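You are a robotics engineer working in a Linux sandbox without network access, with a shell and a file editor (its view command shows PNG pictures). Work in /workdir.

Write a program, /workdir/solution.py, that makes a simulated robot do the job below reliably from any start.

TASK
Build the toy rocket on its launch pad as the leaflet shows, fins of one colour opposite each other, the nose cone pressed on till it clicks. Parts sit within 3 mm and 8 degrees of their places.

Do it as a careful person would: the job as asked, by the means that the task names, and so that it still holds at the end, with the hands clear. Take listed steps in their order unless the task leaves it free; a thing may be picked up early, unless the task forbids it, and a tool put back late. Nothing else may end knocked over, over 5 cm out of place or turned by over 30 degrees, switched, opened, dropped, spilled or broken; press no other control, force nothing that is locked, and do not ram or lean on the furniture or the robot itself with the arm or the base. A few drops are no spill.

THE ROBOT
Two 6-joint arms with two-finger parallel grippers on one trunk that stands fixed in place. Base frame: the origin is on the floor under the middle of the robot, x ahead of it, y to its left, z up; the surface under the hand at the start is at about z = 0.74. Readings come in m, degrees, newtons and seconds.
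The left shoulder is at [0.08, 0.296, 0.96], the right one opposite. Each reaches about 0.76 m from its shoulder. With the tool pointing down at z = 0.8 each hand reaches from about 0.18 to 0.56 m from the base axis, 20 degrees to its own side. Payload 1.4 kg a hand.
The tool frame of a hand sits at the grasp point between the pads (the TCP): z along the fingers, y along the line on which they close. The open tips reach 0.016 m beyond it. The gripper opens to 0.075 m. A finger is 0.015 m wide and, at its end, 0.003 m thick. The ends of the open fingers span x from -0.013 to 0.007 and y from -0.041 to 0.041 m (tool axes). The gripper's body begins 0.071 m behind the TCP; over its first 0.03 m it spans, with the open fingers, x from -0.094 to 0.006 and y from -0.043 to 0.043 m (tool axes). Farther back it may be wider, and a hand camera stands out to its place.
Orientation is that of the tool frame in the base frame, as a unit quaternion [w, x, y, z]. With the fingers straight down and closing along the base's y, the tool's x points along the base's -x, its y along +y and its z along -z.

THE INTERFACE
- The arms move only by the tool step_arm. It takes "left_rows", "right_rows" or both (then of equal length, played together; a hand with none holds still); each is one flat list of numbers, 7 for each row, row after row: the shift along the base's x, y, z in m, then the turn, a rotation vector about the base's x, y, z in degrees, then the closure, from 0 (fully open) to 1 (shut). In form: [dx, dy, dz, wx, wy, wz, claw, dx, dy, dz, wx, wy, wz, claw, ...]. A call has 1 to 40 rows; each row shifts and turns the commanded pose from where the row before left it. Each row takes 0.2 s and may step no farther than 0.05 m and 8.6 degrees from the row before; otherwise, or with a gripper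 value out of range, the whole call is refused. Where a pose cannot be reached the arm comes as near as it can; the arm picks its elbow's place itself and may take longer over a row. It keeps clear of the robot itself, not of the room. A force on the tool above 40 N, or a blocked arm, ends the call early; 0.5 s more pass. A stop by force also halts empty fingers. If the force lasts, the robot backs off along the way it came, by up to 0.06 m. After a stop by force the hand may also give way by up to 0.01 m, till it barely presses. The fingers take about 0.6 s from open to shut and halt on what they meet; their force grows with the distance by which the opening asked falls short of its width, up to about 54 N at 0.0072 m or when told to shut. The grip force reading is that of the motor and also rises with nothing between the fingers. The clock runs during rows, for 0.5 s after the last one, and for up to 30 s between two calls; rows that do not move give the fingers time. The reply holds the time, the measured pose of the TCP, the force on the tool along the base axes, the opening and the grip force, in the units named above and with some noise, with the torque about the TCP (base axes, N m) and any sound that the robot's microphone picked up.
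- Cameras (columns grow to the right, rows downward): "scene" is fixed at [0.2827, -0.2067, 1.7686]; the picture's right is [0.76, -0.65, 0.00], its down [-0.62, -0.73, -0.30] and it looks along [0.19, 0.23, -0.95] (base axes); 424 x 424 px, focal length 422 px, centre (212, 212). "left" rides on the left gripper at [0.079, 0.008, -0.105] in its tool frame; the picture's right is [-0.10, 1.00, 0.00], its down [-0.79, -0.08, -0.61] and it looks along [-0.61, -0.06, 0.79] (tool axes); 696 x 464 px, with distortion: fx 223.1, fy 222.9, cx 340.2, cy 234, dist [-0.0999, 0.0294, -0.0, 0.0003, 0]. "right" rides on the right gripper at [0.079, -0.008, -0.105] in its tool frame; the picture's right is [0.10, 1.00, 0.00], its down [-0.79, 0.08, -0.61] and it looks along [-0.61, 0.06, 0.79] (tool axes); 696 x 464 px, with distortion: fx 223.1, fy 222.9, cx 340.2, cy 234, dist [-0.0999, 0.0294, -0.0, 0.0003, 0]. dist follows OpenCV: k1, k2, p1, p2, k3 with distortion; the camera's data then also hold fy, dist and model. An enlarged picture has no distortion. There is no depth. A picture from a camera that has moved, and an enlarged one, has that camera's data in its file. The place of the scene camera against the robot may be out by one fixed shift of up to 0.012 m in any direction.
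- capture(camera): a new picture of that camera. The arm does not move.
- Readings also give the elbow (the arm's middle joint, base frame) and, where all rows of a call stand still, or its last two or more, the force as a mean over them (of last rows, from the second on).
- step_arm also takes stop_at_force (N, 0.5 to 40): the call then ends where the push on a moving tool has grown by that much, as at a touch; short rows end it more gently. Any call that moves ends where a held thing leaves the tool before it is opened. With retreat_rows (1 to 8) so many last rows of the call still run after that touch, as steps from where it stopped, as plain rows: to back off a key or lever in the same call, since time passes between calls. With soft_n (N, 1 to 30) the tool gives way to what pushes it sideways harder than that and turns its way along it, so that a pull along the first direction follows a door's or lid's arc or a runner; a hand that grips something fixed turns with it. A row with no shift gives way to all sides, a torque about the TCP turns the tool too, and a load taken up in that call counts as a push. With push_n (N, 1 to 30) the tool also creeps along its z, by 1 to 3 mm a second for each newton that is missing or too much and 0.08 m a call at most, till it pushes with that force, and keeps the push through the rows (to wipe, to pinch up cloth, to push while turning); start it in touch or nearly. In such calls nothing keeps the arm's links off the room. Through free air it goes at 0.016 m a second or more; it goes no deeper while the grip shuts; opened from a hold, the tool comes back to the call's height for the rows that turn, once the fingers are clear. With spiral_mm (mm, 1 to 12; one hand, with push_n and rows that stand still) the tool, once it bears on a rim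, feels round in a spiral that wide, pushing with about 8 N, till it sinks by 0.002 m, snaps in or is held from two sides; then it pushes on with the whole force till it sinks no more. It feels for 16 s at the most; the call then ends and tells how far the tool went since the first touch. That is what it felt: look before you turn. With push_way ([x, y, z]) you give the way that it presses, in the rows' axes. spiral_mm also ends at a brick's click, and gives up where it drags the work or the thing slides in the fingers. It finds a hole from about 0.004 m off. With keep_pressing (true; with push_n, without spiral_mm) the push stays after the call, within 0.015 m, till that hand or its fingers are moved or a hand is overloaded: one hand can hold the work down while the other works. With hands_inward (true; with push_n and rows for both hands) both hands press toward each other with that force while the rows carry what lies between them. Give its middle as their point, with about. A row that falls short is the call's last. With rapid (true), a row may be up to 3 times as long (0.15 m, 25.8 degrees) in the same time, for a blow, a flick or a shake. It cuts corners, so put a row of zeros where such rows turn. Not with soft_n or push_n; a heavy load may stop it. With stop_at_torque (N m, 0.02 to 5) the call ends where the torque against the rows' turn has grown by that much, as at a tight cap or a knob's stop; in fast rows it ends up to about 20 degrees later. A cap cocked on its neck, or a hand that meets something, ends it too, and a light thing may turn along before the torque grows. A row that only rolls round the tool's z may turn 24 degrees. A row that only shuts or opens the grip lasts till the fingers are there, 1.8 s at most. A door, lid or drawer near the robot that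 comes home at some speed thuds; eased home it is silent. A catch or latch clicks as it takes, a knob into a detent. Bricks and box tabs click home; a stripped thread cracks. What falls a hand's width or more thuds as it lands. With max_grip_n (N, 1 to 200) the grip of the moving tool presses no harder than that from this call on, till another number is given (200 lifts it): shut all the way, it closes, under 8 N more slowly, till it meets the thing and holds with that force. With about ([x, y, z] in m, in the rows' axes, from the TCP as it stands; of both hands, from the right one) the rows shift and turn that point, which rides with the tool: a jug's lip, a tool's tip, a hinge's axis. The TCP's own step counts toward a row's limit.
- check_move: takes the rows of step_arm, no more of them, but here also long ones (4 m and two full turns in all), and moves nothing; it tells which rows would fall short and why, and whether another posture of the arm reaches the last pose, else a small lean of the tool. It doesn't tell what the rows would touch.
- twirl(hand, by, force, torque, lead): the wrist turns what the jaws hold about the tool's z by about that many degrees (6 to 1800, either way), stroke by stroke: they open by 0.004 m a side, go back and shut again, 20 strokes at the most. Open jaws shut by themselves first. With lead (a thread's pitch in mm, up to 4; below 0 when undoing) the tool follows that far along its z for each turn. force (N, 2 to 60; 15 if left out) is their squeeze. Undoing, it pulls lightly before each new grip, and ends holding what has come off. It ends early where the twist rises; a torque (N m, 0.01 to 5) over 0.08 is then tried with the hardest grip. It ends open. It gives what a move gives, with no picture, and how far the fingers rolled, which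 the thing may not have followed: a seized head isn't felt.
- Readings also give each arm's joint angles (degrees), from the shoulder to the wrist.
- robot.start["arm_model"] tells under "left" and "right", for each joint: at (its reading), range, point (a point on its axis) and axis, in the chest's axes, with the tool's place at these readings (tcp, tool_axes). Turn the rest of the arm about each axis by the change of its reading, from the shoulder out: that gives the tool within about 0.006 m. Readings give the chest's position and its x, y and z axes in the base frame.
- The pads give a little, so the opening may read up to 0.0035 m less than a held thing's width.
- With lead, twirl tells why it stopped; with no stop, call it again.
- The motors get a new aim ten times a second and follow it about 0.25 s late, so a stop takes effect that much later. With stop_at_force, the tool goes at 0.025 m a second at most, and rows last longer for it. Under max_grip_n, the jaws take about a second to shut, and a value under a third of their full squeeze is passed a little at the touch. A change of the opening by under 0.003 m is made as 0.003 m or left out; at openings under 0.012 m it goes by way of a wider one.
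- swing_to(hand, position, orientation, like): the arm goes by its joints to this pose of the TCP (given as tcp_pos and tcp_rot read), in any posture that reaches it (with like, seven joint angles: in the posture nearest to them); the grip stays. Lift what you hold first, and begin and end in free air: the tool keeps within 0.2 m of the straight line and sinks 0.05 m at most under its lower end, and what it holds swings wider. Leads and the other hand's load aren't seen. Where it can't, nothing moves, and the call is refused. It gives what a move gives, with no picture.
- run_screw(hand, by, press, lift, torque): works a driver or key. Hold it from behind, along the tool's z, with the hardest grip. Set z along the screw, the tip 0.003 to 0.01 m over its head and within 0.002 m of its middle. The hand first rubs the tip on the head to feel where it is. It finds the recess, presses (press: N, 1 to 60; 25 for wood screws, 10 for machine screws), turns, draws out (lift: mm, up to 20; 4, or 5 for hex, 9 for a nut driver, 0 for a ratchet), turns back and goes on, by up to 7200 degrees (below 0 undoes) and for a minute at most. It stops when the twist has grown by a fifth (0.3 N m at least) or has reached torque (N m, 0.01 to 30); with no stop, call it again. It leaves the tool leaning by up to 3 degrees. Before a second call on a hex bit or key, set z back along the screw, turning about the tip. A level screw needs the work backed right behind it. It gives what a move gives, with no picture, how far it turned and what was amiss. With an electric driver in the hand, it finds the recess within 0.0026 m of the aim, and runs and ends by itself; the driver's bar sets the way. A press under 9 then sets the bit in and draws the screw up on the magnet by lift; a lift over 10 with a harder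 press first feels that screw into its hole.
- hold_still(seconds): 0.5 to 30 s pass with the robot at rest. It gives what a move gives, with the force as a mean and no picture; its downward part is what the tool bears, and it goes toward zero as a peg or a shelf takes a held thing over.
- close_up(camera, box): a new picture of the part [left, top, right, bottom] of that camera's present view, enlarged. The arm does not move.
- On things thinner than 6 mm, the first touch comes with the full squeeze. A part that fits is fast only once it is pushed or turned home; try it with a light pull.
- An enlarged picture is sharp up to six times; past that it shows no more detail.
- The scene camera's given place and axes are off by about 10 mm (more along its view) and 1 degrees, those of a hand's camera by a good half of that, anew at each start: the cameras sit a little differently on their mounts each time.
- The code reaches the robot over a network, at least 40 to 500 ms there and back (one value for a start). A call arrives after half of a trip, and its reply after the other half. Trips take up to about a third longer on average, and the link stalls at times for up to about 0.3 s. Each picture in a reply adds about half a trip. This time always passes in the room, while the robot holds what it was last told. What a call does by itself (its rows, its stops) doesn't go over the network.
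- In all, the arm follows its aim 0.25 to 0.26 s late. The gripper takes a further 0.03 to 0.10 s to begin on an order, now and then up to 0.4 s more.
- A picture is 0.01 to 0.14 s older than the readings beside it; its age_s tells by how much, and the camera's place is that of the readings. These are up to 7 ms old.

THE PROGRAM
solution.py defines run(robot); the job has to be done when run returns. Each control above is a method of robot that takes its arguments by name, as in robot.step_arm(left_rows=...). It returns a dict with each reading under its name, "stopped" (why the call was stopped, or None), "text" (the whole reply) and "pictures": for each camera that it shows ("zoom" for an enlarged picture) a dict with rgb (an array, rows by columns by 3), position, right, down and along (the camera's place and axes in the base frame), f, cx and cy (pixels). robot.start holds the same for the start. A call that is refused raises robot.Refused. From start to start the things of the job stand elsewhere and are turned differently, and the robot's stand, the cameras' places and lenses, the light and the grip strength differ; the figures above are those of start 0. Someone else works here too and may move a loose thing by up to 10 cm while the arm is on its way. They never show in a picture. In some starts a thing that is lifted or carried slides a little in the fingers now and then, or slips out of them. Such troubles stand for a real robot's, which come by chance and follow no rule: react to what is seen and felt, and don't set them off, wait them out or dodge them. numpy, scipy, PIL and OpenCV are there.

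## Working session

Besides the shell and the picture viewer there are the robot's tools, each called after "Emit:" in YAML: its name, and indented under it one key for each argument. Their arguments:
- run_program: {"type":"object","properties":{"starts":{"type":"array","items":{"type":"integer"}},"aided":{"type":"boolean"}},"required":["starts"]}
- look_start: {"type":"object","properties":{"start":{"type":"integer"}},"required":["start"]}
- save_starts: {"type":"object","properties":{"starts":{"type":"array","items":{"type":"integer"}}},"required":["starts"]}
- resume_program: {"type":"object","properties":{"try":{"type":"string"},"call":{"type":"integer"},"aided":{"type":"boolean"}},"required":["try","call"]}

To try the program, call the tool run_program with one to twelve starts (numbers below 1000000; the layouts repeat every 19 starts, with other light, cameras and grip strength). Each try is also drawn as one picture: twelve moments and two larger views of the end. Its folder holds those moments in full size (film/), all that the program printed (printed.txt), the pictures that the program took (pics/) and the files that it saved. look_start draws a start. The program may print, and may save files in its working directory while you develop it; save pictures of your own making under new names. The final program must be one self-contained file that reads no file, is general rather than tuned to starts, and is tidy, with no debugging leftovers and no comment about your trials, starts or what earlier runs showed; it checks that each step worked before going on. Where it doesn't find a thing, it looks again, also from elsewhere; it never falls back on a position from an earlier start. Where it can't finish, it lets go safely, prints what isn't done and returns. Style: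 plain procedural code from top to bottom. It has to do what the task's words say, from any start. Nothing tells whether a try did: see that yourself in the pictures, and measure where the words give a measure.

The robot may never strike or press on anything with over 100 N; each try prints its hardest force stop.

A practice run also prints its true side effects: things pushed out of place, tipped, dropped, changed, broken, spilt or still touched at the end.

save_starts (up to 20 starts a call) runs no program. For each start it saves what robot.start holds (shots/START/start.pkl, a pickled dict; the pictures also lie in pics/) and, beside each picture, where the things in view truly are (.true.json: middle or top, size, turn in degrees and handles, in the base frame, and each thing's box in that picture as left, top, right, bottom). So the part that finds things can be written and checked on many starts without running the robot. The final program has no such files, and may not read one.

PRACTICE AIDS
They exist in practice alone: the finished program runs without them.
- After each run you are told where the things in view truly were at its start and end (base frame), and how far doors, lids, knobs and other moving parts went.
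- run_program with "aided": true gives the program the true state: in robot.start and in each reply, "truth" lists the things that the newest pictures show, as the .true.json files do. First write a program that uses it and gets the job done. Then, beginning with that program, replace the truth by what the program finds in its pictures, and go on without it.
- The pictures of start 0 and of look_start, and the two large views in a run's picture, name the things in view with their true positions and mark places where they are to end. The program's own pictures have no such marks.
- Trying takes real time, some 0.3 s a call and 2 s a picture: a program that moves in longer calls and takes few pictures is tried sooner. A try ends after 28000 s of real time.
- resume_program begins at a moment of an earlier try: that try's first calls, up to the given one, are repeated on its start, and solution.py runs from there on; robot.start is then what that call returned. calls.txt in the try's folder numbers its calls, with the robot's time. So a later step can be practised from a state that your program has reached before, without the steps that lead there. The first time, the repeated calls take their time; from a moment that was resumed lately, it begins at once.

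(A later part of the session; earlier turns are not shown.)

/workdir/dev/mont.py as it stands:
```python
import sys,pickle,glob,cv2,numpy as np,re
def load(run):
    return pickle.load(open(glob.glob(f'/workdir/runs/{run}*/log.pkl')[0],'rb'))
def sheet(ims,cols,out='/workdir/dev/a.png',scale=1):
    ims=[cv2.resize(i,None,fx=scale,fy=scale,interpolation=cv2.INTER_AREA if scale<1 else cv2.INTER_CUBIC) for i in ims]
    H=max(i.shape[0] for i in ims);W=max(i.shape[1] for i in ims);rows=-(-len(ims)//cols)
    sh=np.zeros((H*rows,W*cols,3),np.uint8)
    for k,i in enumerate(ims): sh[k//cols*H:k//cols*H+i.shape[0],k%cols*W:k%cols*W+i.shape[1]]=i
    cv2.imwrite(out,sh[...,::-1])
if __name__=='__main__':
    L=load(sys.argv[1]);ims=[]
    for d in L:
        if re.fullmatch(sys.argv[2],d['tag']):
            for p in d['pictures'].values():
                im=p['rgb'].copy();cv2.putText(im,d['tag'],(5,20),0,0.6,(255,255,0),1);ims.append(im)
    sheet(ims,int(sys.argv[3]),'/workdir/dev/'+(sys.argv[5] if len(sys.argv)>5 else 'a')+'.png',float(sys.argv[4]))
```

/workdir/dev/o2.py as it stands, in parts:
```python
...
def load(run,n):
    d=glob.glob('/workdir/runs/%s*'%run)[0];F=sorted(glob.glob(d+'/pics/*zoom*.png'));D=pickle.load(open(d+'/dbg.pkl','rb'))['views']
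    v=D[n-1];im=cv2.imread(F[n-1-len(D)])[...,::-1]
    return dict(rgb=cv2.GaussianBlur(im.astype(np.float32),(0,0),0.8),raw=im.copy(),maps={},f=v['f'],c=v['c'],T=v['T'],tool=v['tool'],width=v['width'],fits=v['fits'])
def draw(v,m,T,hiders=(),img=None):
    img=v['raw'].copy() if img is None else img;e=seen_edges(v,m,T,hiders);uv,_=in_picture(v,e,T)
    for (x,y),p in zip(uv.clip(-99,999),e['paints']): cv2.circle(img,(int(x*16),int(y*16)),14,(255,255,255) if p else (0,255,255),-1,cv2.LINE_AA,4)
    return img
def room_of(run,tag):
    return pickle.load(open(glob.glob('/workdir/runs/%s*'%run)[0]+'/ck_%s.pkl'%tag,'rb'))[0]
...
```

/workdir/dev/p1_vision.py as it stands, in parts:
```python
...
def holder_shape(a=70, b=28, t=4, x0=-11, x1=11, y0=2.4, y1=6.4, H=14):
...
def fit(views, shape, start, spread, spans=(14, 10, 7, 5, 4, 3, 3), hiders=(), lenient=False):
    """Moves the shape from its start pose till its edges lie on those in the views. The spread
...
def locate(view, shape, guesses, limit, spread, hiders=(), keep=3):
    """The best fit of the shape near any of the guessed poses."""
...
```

```bash
cd /workdir && cat runs/015_start0/out.txt | cut -c1-230 | head -150; cat dev/o2.py dev/z.py dev/v.py; ls runs dev
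```

```text
[99|0] travel left [0.29 0.36 1.02] routes [17.2] 12.9
[101|0] travel right [ 0.396 -0.065  0.829] routes [35.2] 20
[103|1]   sight yellow fin 1 right [0.828] [ 2.8 -0.1  3.8 -0.5 -1.   0.2]
[105|2]   sight yellow fin 1 right [0.82] [-0.8 -1.3  0.5 -0.4  2.3 -0. ]
[111|2] at grip yellow fin 1 [-1.3 -0.7 -1.2]
[113|2] width 3.2 33.9
[115|3]   sight yellow fin 1 right [0.756] [-0.124  0.149  0.246 -0.183  0.338 -0.121]
[115|3] travel right [0.429 0.029 0.858] routes [9.4] 8.39
[117|3] look from left 0.667
[117|3] travel left [0.374 0.132 0.917] routes [27.3] 20
[119|4]   sight hub left [0.932] [-0.6 -1.3 -1.2 -0.4 -0.1 -0.4]
[120|5]   sight hub right [0.914] [-0.8  4.6  4.9  1.  -0.4  0.6]
[120|5]   part 0.749 [-1.  -1.   0.7  1.1 -1.4 -0.1] [-0.7  0.1 37.5]
[120|5] first seen [ 8.2  2.8 11.9 -0.  -3.  -0.3]
[124|6]   sight hub left [0.917] [-0.3 -2.  -0.6 -0.8  0.4 -0.7]
[125|7]   sight hub right [0.926] [ 0.4  2.2  1.   0.6 -0.1  0.7]
[125|7]   part 0.843 [ 0.322  0.087  0.148 -0.234  0.125 -0.188] [-1.  -0.1 37.5]
[125|7] hover [ 0.4 -0.5  2.8  0.1 -4.  -0.2]
[126|7] trim 1 left 0.128
[127|7] felt [ 0.   1.4 -0.  -0.6  0.  -0.2] [-1.9, -2.3, -0.1]
[129|8]   sight hub left [0.927] [-0.4 -1.4 -0.3 -0.1 -0.5  0.2]
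[130|9]   sight hub right [0.927] [-0.128  0.861 -0.186  0.311 -0.036  0.375]
[130|9]   part 0.834 [ 0.07   0.282  0.019  0.002 -0.096  0.265] [-1.2  0.1 37.6]
[130|9] DOWN yellow fin 1 0 [ 0.2  0.1 -7.9  0.4 -5.2  0.2] [-0.3, -0.2, -0.2]
[131|9] slide [-0.4  0.3 -4.8 -0.1 -0.5  0.1] [2.5, 1.6, -1.1]
[132|9] slide [-0.8 -0.   9.4  0.1  0.2 -0. ] [-2.0, -1.7, 4.0]
[133|10]   sight hub left [0.867] [-1.105 -1.076  0.05  -0.707  0.778 -0.283]
[134|11]   sight hub right [0.917] [ 0.645  0.425 -1.109 -0.05   0.195 -0.262]
[134|11]   part 0.92 [ 0.048  0.014 -0.11  -0.184  0.081 -0.038] [-1.2  0.1 37.7]
[134|11] HOME [-0.7  0.1  8.3  0.3  1.1  0.6]
[138|12]   sight hub left [0.917] [ 0.025 -0.209  1.09  -0.03  -0.263  0.351]
[138|12] CHECKPOINT fin1 138
[138|12] turn hub 97.8 left 179
[138|12] travel right [ 0.29 -0.36  1.02] routes [31.1] 20
[140|12] travel left [0.463 0.061 0.889] routes [40.8] 20
[142|13]   sight hub left [0.795 0.453 0.519 0.449 0.509 0.475] [-2.   2.5  1.1 -0.2  0.1 -0.2]
[149|14]   sight hub left [0.836] [ 0.275  0.579 -0.1   -0.13   0.117  0.221]
[154|14] at grip hub [ 0.159 -0.27   0.504]
[156|14] width 28.2 16.4
[161|15]   sight hub left [0.855] [-2.2  1.8  0.9  0.5  1.7 -2.9]
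[161|15] turned; off by 3.55
[161|15] travel left [0.29 0.36 1.02] routes [26.] 20
[163|15] travel right [ 0.395 -0.138  0.829] routes [38.] 20
[165|16]   sight yellow fin 2 right [0.887] [ 5.2  1.8  0.  -0.1 -0.8  0. ]
[167|17]   sight yellow fin 2 right [0.77] [-0.3 -1.5 -3.3 -0.2  1.4 -0.2]
[173|17] at grip yellow fin 2 [-1.6 -1.2  0.1]
[175|17] width 13.8 29
[176|17]   >> step_arm {} stopped in row 5 (right hand): the held thing left the tool; the commanded pose is now the measured one ['stopped in row 5 (right hand): the held thing left the tool; the commanded pose is now the measure
[177|18]   sight yellow fin 2 right [0.838] [-6.1  0.2 -2.8  0.2  0.3  0. ]
[177|18] travel right [0.431 0.037 0.859] routes [-2.   9.1] 5.42
[179|18] look from left 0.667
[179|18] travel left [0.373 0.134 0.917] routes [20.4] 16.4
[181|19]   sight hub left [0.902] [-0.7 -0.9 -1.9 -0.5  0.3  0.1]
[182|20]   sight hub right [0.902] [-0.6  1.4 -0.   0.2  0.   0.5]
[182|20]   part 0.82 [ 2.   1.1 -2.2 -0.3 -0.6 -0.6] [ 3.5 -0.2 39.8]
[182|20] first seen [ 10.1  -0.6 -11.6   0.7  -4.2  -0.9]
[188|21]   sight hub left [0.822] [ 0.4 -0.4  0.  -0.1  0.2 -1.3]
[189|22]   sight hub right [0.924] [ 0.91  -0.002  0.52  -0.042 -0.109 -0.251]
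[189|22]   part 0.828 [-1.068 -0.89   0.913 -0.1    0.311  0.11 ] [ 4.2 -0.2 38.4]
[189|22] hover [  9.2  -2.9 -24.8   0.   -4.8   1.9]
[195|23]   sight hub left [0.809] [ 0.281 -0.555 -0.293 -0.214 -0.127 -0.223]
[196|24]   sight hub right [0.912] [-0.859  0.9    0.188  0.151  0.164  0.52 ]
[196|24]   part 0.684 [ 1.011  0.762 -0.359 -0.098 -0.027 -0.058] [ 3.3 -0.2 39.3]
[196|24] hover [  7.9   0.2 -23.1   0.4  -5.6  -0.3]
[202|25]   sight hub left [0.823] [ 0.768 -0.785 -0.091 -0.195 -0.13  -0.302]
[203|26]   sight hub right [0.937] [-0.768  1.09   0.249  0.3    0.017  0.256]
[203|26]   part 0.793 [-0.998 -0.72  -0.947  0.157 -0.053  0.021] [ 4.9 -0.1 39.5]
[203|26] hover [  8.7  -0.4 -21.3   0.3  -5.    0.3]
[209|27]   sight hub left [0.815] [ 0.588 -0.889 -0.636 -0.215  0.101 -0.194]
[210|28]   sight hub right [0.907] [-0.167  0.671  0.747  0.208 -0.049  0.314]
[210|28]   part 0.81 [ 0.957  0.724  0.502 -0.036 -0.145 -0.049] [ 3.6 -0.2 39.7]
[210|28] hover [  7.2  -0.7 -16.3   0.4  -5.3   0.1]
[211|28] trim 1 left -0.0634
[212|28] felt [ 0.1  1.1  0.9 -1.6  0.1 -0.1] [0.7, -0.1, 0.1]
[214|29]   sight hub left [0.806] [ 0.462 -0.573 -0.813 -0.173  0.027 -0.29 ]
[215|30]   sight hub right [0.907] [-0.515  0.805  0.773 -0.11   0.209  0.477]
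[215|30]   part 0.657 [-0.23  -0.143 -1.175 -0.218  0.3   -0.005] [ 4.4 -0.1 40.5]
[215|30] DOWN yellow fin 2 0 [  8.6  -0.  -31.4   0.9  -5.4   0.8] [0.0, -0.5, 1.4]
[216|30] slide [  5.2  -1.  -20.2   0.2  -1.    0.2] [1.8, 2.0, 0.1]
[217|30] slide [ 6.4 -1.3 -4.4  0.2 -1.2  0.2] [-4.3, -4.2, 11.2]
[218|31]   sight hub left [0.794 0.409 0.597 0.552 0.575 0.537] [ 0.91  -0.597 -0.882 -0.018 -0.28  -0.367]
[219|32]   sight hub right [0.946] [-0.6  1.3 -0.4 -0.1  0.6 -0.4]
[219|32]   part 0.705 [-0.309 -0.306  0.922 -0.214  0.14   0.052] [ 4.2 -0.2 39.5]
[219|32] HOME [ 7.6 -0.3 -4.   0.4 -1.1  1. ]
[223|33]   sight hub left [0.847] [ 0.703 -1.034  0.681  0.023 -0.613  0.407]
[223|33] CHECKPOINT fin2 223
[223|33] turn hub 100 left 94.4
[223|33] travel right [ 0.29 -0.36  1.02] routes [20.1] 14.4
[225|33] travel left [0.464 0.063 0.889] routes [40.4] 20
[227|34]   sight hub left [0.807] [-0.9  1.5  1.3  0.1 -0.   0. ]
[234|35]   sight hub left [0.829] [ 0.436 -0.133 -0.062 -0.309  0.115  0.252]
[235|35] at grip hub [-0.535 -0.149 -0.66 ]
[237|35] width 27.8 16.2
[240|35] Traceback (most recent call last):
  File "solution.py", line 1477, in run
    try:_run(Spy(robot))
        ~~~~^^^^^^^^^^^^
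  File "solution.py", line 1407, in run
    mount_fin(room,name,first+slot);checkpoint(room,'fin%d'%(k+1))
    ~~~~~~~~~^^^^^^^^^^^^^^^^^^^^^^
  File "solution.py", line 1365, in mount_fin
    present_slot(room, slot)
    ~~~~~~~~~~~~^^^^^^^^^^^^
  File "solution.py", line 1353, in present_slot
    let_go(room, arm, 0.045)
    ~~~~~~^^^^^^^^^^^^^^^^^^
  File "solution.py", line 1165, in let_go
    glide(arm, backed(tool_pose(arm), 0.05), free=False)
    ~~~~~^^^^^^^^^^^^^^^^^^^^^^^^^^^^^^^^^^^^^^^^^^^^^^^
  File "solution.py", line 594, in glide
    raise Trouble("a place is out of the %s arm's reach" % arm["side"])
<run_path>.Trouble: a place is out of the left arm's reach

[240|35] END 279 10.1
import sys,glob,pickle
from p5_survey import *
from mont import sheet
np.set_printoptions(precision=2,suppress=True,linewidth=200)
def load(run,n):
    d=glob.glob('/workdir/runs/%s*'%run)[0];F=sorted(glob.glob(d+'/pics/*zoom*.png'));D=pickle.load(open(d+'/dbg.pkl','rb'))['views']
    v=D[n-1];im=cv2.imread(F[n-1-len(D)])[...,::-1]
    return dict(rgb=cv2.GaussianBlur(im.astype(np.float32),(0,0),0.8),raw=im.copy(),maps={},f=v['f'],c=v['c'],T=v['T'],tool=v['tool'],width=v['width'],fits=v['fits'])
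def draw(v,m,T,hiders=(),img=None):
    img=v['raw'].copy() if img is None else img;e=seen_edges(v,m,T,hiders);uv,_=in_picture(v,e,T)
    for (x,y),p in zip(uv.clip(-99,999),e['paints']): cv2.circle(img,(int(x*16),int(y*16)),14,(255,255,255) if p else (0,255,255),-1,cv2.LINE_AA,4)
    return img
def room_of(run,tag):
    return pickle.load(open(glob.glob('/workdir/runs/%s*'%run)[0]+'/ck_%s.pkl'%tag,'rb'))[0]
if __name__=='__main__':
    ims=[]
    for run,ck,n in (('014_start0','014_start0',56),('015','014_start0',16),('014_start9','014_start9',51),('014_start9','014_start9',52)):
        v=load(run,n);r=room_of(ck,'hub');h=r['things']['holder'];hid=[(t['shape'],t['T']) for k,t in r['things'].items() if 'fin' in k]
        T,s=locate(v,holder_shape(),[h['T']],0.014,(0.01,2),hid);T,s=fit([v],holder_shape(),T,(0.01,2),hiders=hid);print(s);ims.append(draw(v,holder_shape(),T,hid))
    sheet(ims,2,scale=1.2)
import sys,glob,cv2,pickle,numpy as np
sys.path.insert(0,'/workdir/dev')
from mont import sheet
d=glob.glob('/workdir/runs/%s*'%sys.argv[1])[0];F=sorted(glob.glob(d+'/pics/*zoom*.png'))
D=pickle.load(open(d+'/dbg.pkl','rb'))['views'];ims=[]
P=np.array(eval(sys.argv[2]))*1e-3;sign=sys.argv[3];half=int(sys.argv[4])
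for n in map(int,sys.argv[5:]):
    v=D[n-1];f=[f for f in v['fits'] if f[0]==sign][-1]
    p=(np.linalg.inv(f[2])@f[3]@np.r_[P,1])[:3];u=p[:2]/p[2]*v['f']+v['c']
    for src in (F[n-1-len(D)],d+'/v/%03d.jpg'%n):
        im=cv2.imread(src)[...,::-1]
        ims.append(cv2.getRectSubPix(im,(2*half,2*half),tuple(map(float,u))))
sheet(ims,min(len(ims),4),scale=200/half)
import sys,glob,cv2
sys.path.insert(0,'/workdir/dev')
from mont import sheet
d=glob.glob('/workdir/runs/%s*'%sys.argv[1])[0];F=sorted(glob.glob(d+'/v/*.jpg'));N=[]
for a in sys.argv[4:]:
    if ':' in a:
        i,j=a.split(':');i=int(i);N+=F[i-(i>0):(int(j) if j else None)]
    else:N.append(F[int(a)-(int(a)>0)])
sheet([cv2.imread(f)[...,::-1] for f in N],int(sys.argv[2]),scale=float(sys.argv[3]))
dev:
a.png
b.png
b.sh
build.py
bundle.py
c.png
cal.py
cal2.py
cal3.py
cams.pkl
col.py
dbg.py
e1.py
e2.py
e3.py
e4.py
e5.py
f1.py
f2.py
f3.py
fits.pkl
g1.py
g2.py
geo.py
k1.py
kin.py
l1.py
l2.py
lab.py
mont.py
o1.py
o2.py
p0_base.py
p1_vision.py
p2_arm.py
p3_room.py
p4_look.py
p5_survey.py
p6_grip.py
p7_fit.py
plot.py
reach.py
sheet.py
sheet0.png
sheet1.png
t1.py
truths.txt
tv.py
v.py
vis.py
x1.py
x2.py
x3.py
x4.py
x5.py
x6.py
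x7.py
z.py

runs:
002_start0
003_start0
004_start0
005_start0
006_start0
007_start0
007_start17
007_start6
007_start9
008_start0
008_start9
009_start0
009_start13
009_start2
009_start9
010_start0
010_start2
010_start9
011_start0
012_start0
012_start2
012_start9
013_start0
014_start0
014_start9
015_start0
```

View /workdir/dev/a.png

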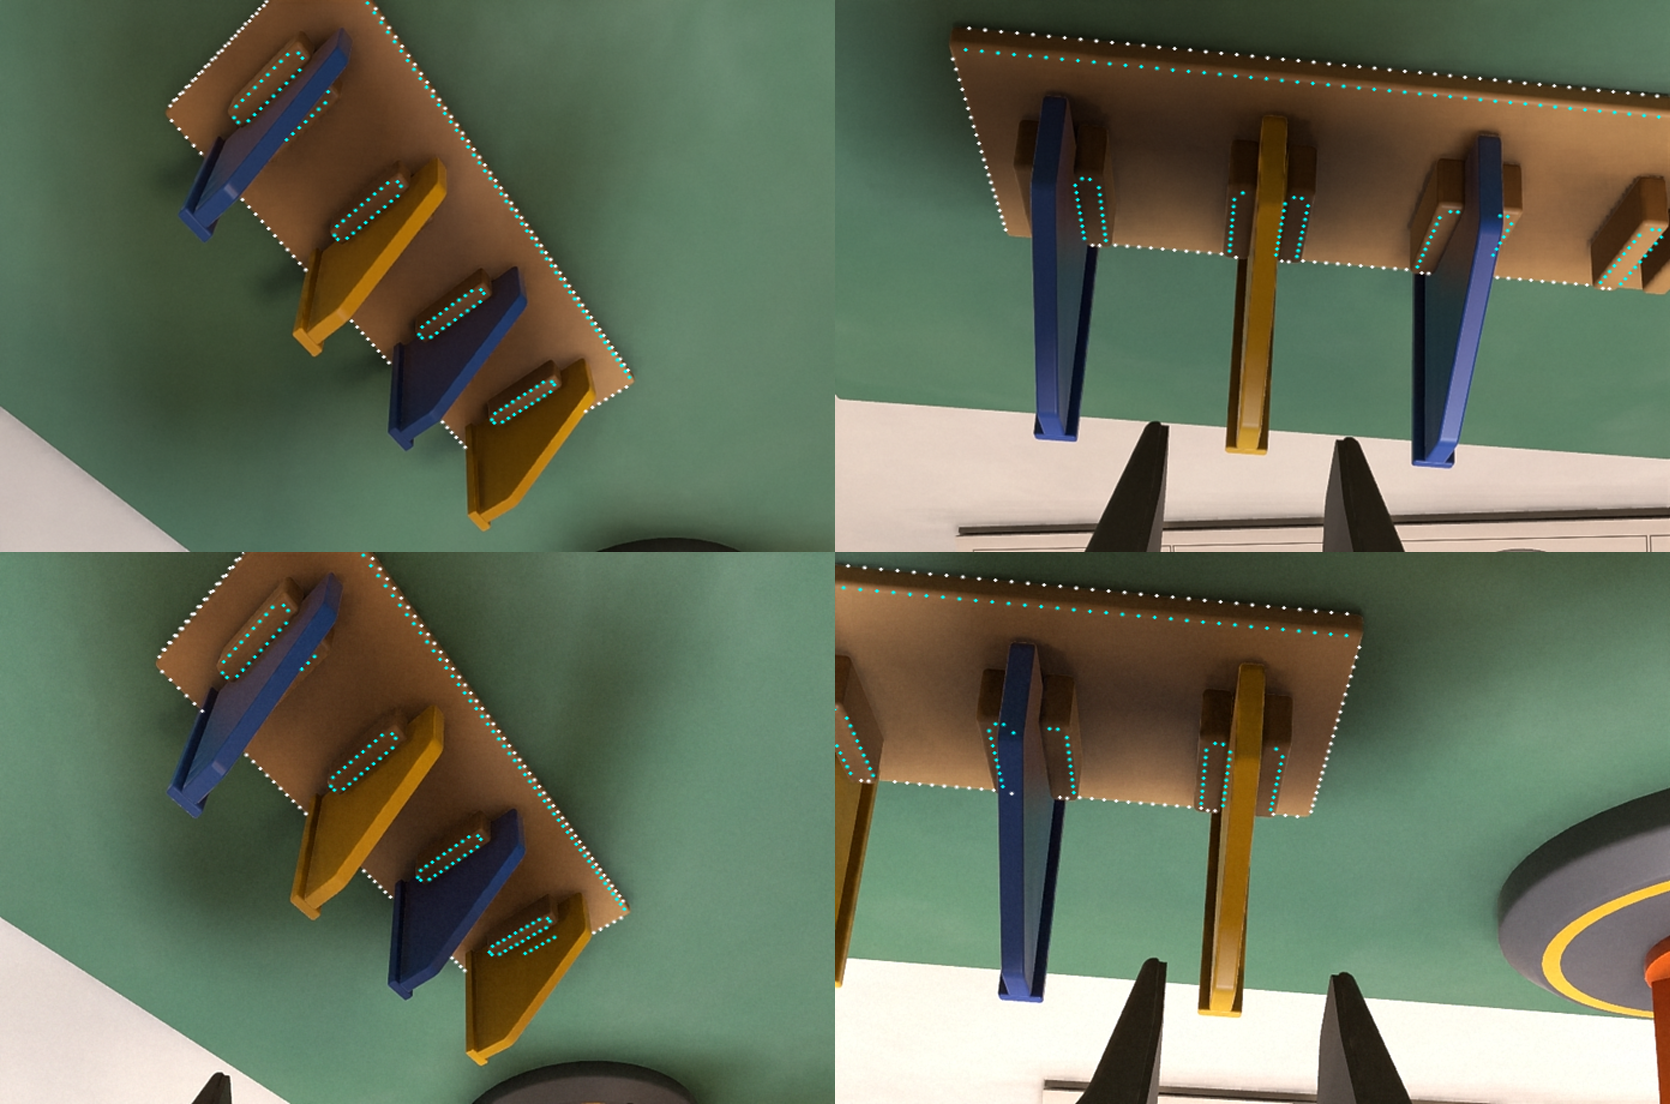

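```bash
cd /workdir/dev && cat > o3.py <<'E'
from o2 import *
import scipy.optimize as so
cases=[]
for run,ck,n in (('014_start0','014_start0',56),('015','014_start0',16),('014_start9','014_start9',51),('014_start9','014_start9',52)):
    v=load(run,n);r=room_of(ck,'hub');h=r['things']['holder'];hid=[(t['shape'],t['T']) for k,t in r['things'].items() if 'fin' in k]
    T,s=locate(v,holder_shape(),[h['T']],0.014,(0.01,2),hid);cases.append([v,T,hid])
P=dict(a=70,b=28,t=4,x0=-13,x1=13,y0=2.3,y1=7.3,H=14)
def sc(P):
    m=holder_shape(**P);return np.mean([fit([v],m,T,(0.01,2),(7,5,4,3,3),hid)[1] for v,T,hid in cases])
best=sc(P);print(best)
for step in (1,0.5,0.5,0.25):
    for k in P:
        for s in (step,-step):
            while True:
                Q=dict(P);Q[k]+=s;x=sc(Q)
                if x>best+0.001:P,best=Q,x
                else:break
    print(best,P)
ims=[]
for v,T,hid in cases:
    m=holder_shape(**P);T,s=fit([v],m,T,(0.01,2),hiders=hid);print(s);ims.append(draw(v,m,T,hid))
sheet(ims,2,scale=1.2)
E
time python3 o3.py; grep -h "fin [0-3] " ../runs/014*/out.txt; grep -i "holder\|fin" truths.txt | head -12
```

```text
0.6641832718950417
0.6987765309367088 {'a': 70, 'b': 28, 't': 4, 'x0': -12, 'x1': 11, 'y0': 2.3, 'y1': 7.3, 'H': 14}
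0.6987765309367088 {'a': 70, 'b': 28, 't': 4, 'x0': -12, 'x1': 11, 'y0': 2.3, 'y1': 7.3, 'H': 14}
0.6987765309367088 {'a': 70, 'b': 28, 't': 4, 'x0': -12, 'x1': 11, 'y0': 2.3, 'y1': 7.3, 'H': 14}
0.70386547941863 {'a': 70, 'b': 27.75, 't': 4, 'x0': -12, 'x1': 11.25, 'y0': 2.3, 'y1': 7.3, 'H': 14}
0.7625016466315107
0.768553985427126
0.7280987940814933
0.5552064503783308
[99|56] fin 0 yellow [np.float64(0.9660947501621523), np.float64(0.04067897232659336)] [24.8 57.5  1.6] [ -2.5  -0.1 179.3]
[99|56] fin 1 blue [np.float64(0.07785369543291734), np.float64(0.8044053946527039)] [24.3 20.3  2. ] [ -1.8   0.9 179.4]
[99|56] fin 2 yellow [np.float64(0.9866508575859824), np.float64(0.08679016765466492)] [ 24.6 -16.5   2.4] [ -2.    1.3 179.5]
[99|56] fin 3 blue [np.float64(0.08160493694556756), np.float64(0.6452478677029476)] [ 23.3 -52.6   3.5] [   0.2    0.2 -179.5]
[99|56]     yellow fin 1 [ 0.433 -0.065  0.772] 0.983
[99|56]     blue fin 1 [ 0.433 -0.102  0.772] 0.573
[99|56]     yellow fin 2 [ 0.432 -0.139  0.772] 0.317
[99|56]     blue fin 2 [ 0.431 -0.176  0.773] 1.82
[103|57]   sight yellow fin 1 right [0.858] [ 2.  -0.3  3.9 -0.6 -0.7  0.3]
[105|58]   sight yellow fin 1 right [0.818] [-0.4 -0.9 -0.2 -0.2  3.6 -0. ]
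[107|58] at grip yellow fin 1 [-0.469  0.799 -0.593]
[111|59]   sight yellow fin 1 right [0.723] [ 0.6  0.   0.7 -0.3 -1.2 -0.3]
[124|65] DOWN yellow fin 1 0 [ 0.8  0.9 -0.1 -1.2 -3.8 -0.4] [-3.4, -3.0, 2.8]
[139|71] DOWN yellow fin 1 0 [ 0.8 -0.   0.4  1.3 -4.3  2.7] [-3.8, -3.4, 3.1]
[172|81] DOWN yellow fin 1 0.4 [ 2.1  0.4  0.4  0.6 -4.5  1.3] [-3.2, -2.8, 2.9]
[181|85] DOWN yellow fin 1 -0.4 [ 1.  -0.6  0.3 -0.1 -4.4 -0.4] [-3.6, -2.8, 3.3]
[199|91] DOWN yellow fin 1 0 [ 1.   0.1  0.3  0.5 -4.2  1. ] [-3.1, -2.9, 2.5]
[207|95] DOWN yellow fin 1 0.8 [ 1.1  0.9  0.3  1.  -4.5  1.8] [-2.1, -2.0, 2.1]
[217|99] DOWN yellow fin 1 -0.8 [ 1.7 -0.7  0.3 -0.1 -4.4 -0.3] [-1.4, -2.6, 3.2]
[232|105] DOWN yellow fin 1 0 [ 1.8  0.1  0.3 -0.2 -4.4 -0.5] [-1.8, -1.0, 4.2]
<run_path>.Trouble: the yellow fin 1 won't go into its slot
[106|51] fin 0 yellow [np.float64(0.9825918122262792), np.float64(0.1079245815236822)] [24.8 57.9  1.8] [ -1.8   0.4 179.2]
[106|51] fin 1 blue [np.float64(0.07241275066329624), np.float64(0.9282535482750809)] [24.2 20.4  2.6] [ -1.7   0.9 179. ]
[106|51] fin 2 yellow [np.float64(0.975919516248032), np.float64(0.05376150090256418)] [ 24.4 -16.3   3. ] [ -1.8   1.3 179.3]
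[106|51] fin 3 blue [np.float64(0.07992521327295264), np.float64(0.7506087350238535)] [ 24.5 -52.1   2.1] [  -0.1   -0.1 -179.5]
[106|51]     yellow fin 1 [ 0.356 -0.035  0.77 ] 0.814
[106|51]     blue fin 1 [ 0.356 -0.072  0.771] 0.472
[106|51]     yellow fin 2 [ 0.356 -0.109  0.77 ] 0.237
[106|51]     blue fin 2 [ 0.357 -0.146  0.769] 1.59
[110|52]   sight yellow fin 1 right [0.841] [-3.5 -2.4  3.7 -0.4  2.6  0.4]
[112|53]   sight yellow fin 1 right [0.833] [ 0.8 -1.6  0.2 -0.1  0.2 -0.1]
[113|53] at grip yellow fin 1 [-0.409  0.131 -0.76 ]
[117|54]   sight yellow fin 1 right [0.783] [ 0.8 -0.2  0.7 -0.9 -1.4  0.5]
[133|60] DOWN yellow fin 1 0 [ 1.  -0.1  0.5 -0.7 -3.9 -1.4] [-1.3, -2.2, 4.3]
[163|70] DOWN yellow fin 1 0 [ 1.   0.3  0.2 -1.2 -4.3 -0.7] [-0.8, -1.9, 3.9]
[195|80] DOWN yellow fin 1 0.4 [ 1.5  0.5  0.4  0.3 -4.2  0.5] [-2.0, -2.0, 4.0]
[214|88] DOWN yellow fin 1 -0.4 [ 2.  -0.5  0.4 -0.3 -4.4 -0.5] [-2.1, -1.8, 2.4]
[229|94] DOWN yellow fin 1 0 [ 1.4 -0.2  0.4  0.2 -4.3  0.2] [-1.8, -1.7, 3.6]
[243|100] DOWN yellow fin 1 0.8 [ 1.3  0.8  0.4  1.2 -4.2  2.2] [-2.9, -2.8, 3.9]
[267|108] DOWN yellow fin 1 -0.8 [ 0.9 -1.   0.3 -0.1 -4.1  0. ] [-1.1, -2.1, 4.5]
[285|114] DOWN yellow fin 1 0 [ 0.9 -0.   0.5  1.  -4.1  2.3] [-2.6, -3.3, 4.7]
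<run_path>.Trouble: the yellow fin 1 won't go into its slot
     fin hub [0.334, 0.049, 0.782] [0.048, 0.048, 0.066] 176.0 0 [0.749, 0.815]
     yellow rocket fin [0.432, -0.074, 0.775] [0.044, 0.008, 0.045] 178.0 0 [0.753, 0.798]
     blue rocket fin [0.431, -0.11, 0.775] [0.044, 0.008, 0.045] 178.0 0 [0.753, 0.798]
     yellow rocket fin [0.43, -0.146, 0.775] [0.044, 0.008, 0.045] 178.0 0 [0.753, 0.798]
     blue rocket fin [0.428, -0.182, 0.775] [0.044, 0.008, 0.045] 178.0 0 [0.753, 0.798]
     fin holder [0.429, -0.128, 0.756] [0.14, 0.056, 0.014] -92.0 0 [0.749, 0.763]
     fin hub [0.353, 0.014, 0.782] [0.048, 0.048, 0.066] -172.0 0 [0.749, 0.815]
     yellow rocket fin [0.445, -0.087, 0.775] [0.044, 0.008, 0.045] -178.0 0 [0.753, 0.798]
     blue rocket fin [0.447, -0.123, 0.775] [0.044, 0.008, 0.045] -178.0 0 [0.753, 0.798]
     yellow rocket fin [0.448, -0.159, 0.775] [0.044, 0.008, 0.045] -178.0 0 [0.753, 0.798]
     blue rocket fin [0.449, -0.195, 0.775] [0.044, 0.008, 0.045] -178.0 0 [0.753, 0.798]
     fin holder [0.446, -0.141, 0.756] [0.14, 0.056, 0.014] -88.0 0 [0.749, 0.763]
real	0m6.037s
user	0m6.034s
sys	0m0.120s
```

```bash
cd /workdir && ls shots/0 shots/0/pics; python3 - <<'E'
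import json,glob,numpy as np
for s in range(0,19):
    L=[]
    for f in glob.glob('shots/%d/pics/*scene*.true.json'%s):
        L=json.load(open(f))
    if isinstance(L,dict):L=L.get('things',L)
    h=[t for t in L if t['name']=='fin holder']
    if not h: print(s,'no');continue
    h=h[0];a=np.radians(h['yaw']+90);R=np.array([[np.cos(a),np.sin(a)],[-np.sin(a),np.cos(a)]])
    print(s,h['yaw'],h['centre'],[(t['name'][0],(R@(np.array(t['centre'][:2])-h['centre'][:2])*1e3).round(1).tolist(),t['yaw']) for t in L if 'rocket fin' in t['name']])
E
```

```text
shots/0:
pics
start.pkl

shots/0/pics:
000_left.json
000_left.png
000_left.true.json
000_right.json
000_right.png
000_right.true.json
000_scene.json
000_scene.png
000_scene.true.json
0 -92.0 [0.429, -0.128, 0.756] [('y', [1.1, 54.1], 178.0), ('b', [1.4, 18.1], 178.0), ('y', [1.6, -18.0], 178.0), ('b', [0.9, -54.0], 178.0)]
1 -88.0 [0.446, -0.141, 0.756] [('y', [0.9, 54.0], -178.0), ('b', [1.6, 18.0], -178.0), ('y', [1.4, -18.1], -178.0), ('b', [1.1, -54.1], -178.0)]
2 -91.0 [0.379, -0.233, 0.756] [('y', [2.1, 54.0], 179.0), ('b', [2.7, 18.0], 179.0), ('y', [2.3, -18.0], 179.0), ('b', [1.9, -54.0], 179.0)]
3 -87.0 [0.434, -0.124, 0.756] [('y', [1.8, 54.0], -177.0), ('b', [1.9, 17.9], -177.0), ('y', [2.1, -18.1], -177.0), ('b', [2.2, -54.2], -177.0)]
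4 -89.0 [0.358, -0.146, 0.756] [('y', [1.9, 54.0], -179.0), ('b', [2.3, 18.0], -179.0), ('y', [1.7, -18.0], -179.0), ('b', [2.1, -54.0], -179.0)]
5 -88.0 [0.493, -0.095, 0.756] [('y', [1.9, 54.0], -178.0), ('b', [1.6, 18.0], -178.0), ('y', [2.4, -18.1], -178.0), ('b', [2.1, -54.1], -178.0)]
6 -92.0 [0.411, -0.095, 0.756] [('y', [2.1, 53.1], 178.0), ('b', [2.4, 17.1], 178.0), ('y', [1.7, -19.0], 178.0), ('b', [1.9, -54.0], 178.0)]
7 -88.0 [0.359, -0.255, 0.756] [('y', [1.9, 54.0], -178.0), ('b', [1.6, 18.0], -178.0), ('y', [2.4, -18.1], -178.0), ('b', [2.1, -54.1], -178.0)]
8 -88.0 [0.351, -0.094, 0.756] [('y', [1.9, 54.0], -178.0), ('b', [1.6, 18.0], -178.0), ('y', [1.4, -18.1], -178.0), ('b', [1.1, -54.1], -178.0)]
9 -90.0 [0.357, -0.101, 0.756] [('y', [2.0, 54.0], 180.0), ('b', [2.0, 18.0], 180.0), ('y', [2.0, -18.0], 180.0), ('b', [2.0, -54.0], 180.0)]
10 -93.0 [0.336, -0.138, 0.756] [('y', [1.2, 54.1], 177.0), ('b', [1.1, 18.1], 177.0), ('y', [0.9, -18.0], 177.0), ('b', [0.8, -54.0], 177.0)]
11 -91.0 [0.35, -0.195, 0.756] [('y', [2.1, 54.0], 179.0), ('b', [1.7, 18.0], 179.0), ('y', [2.3, -18.0], 179.0), ('b', [1.9, -54.0], 179.0)]
12 -91.0 [0.438, -0.181, 0.756] [('y', [2.1, 54.0], 179.0), ('b', [1.7, 18.0], 179.0), ('y', [2.3, -18.0], 179.0), ('b', [1.9, -54.0], 179.0)]
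13 -90.0 [0.355, -0.205, 0.756] [('y', [2.0, 54.0], -180.0), ('b', [2.0, 18.0], -180.0), ('y', [2.0, -18.0], -180.0), ('b', [2.0, -54.0], -180.0)]
14 -88.0 [0.414, -0.279, 0.756] [('y', [1.9, 54.0], -178.0), ('b', [1.6, 18.0], -178.0), ('y', [2.4, -18.1], -178.0), ('b', [2.1, -54.1], -178.0)]
15 -88.0 [0.304, -0.187, 0.756] [('y', [1.9, 54.0], -178.0), ('b', [1.6, 18.0], -178.0), ('y', [1.4, -18.1], -178.0), ('b', [1.1, -54.1], -178.0)]
16 -96.0 [0.307, -0.174, 0.756] [('y', [1.3, 54.4], 174.0), ('b', [1.1, 18.2], 174.0), ('y', [1.9, -17.9], 174.0), ('b', [1.6, -53.1], 174.0)]
17 -89.0 [0.415, -0.247, 0.756] [('y', [1.9, 54.0], -179.0), ('b', [1.3, 18.0], -179.0), ('y', [1.7, -18.0], -179.0), ('b', [1.1, -54.0], -179.0)]
18 -92.0 [0.357, -0.177, 0.756] [('y', [2.1, 54.1], 178.0), ('b', [2.4, 18.1], 178.0), ('y', [2.6, -17.9], 178.0), ('b', [2.9, -53.9], 178.0)]
```

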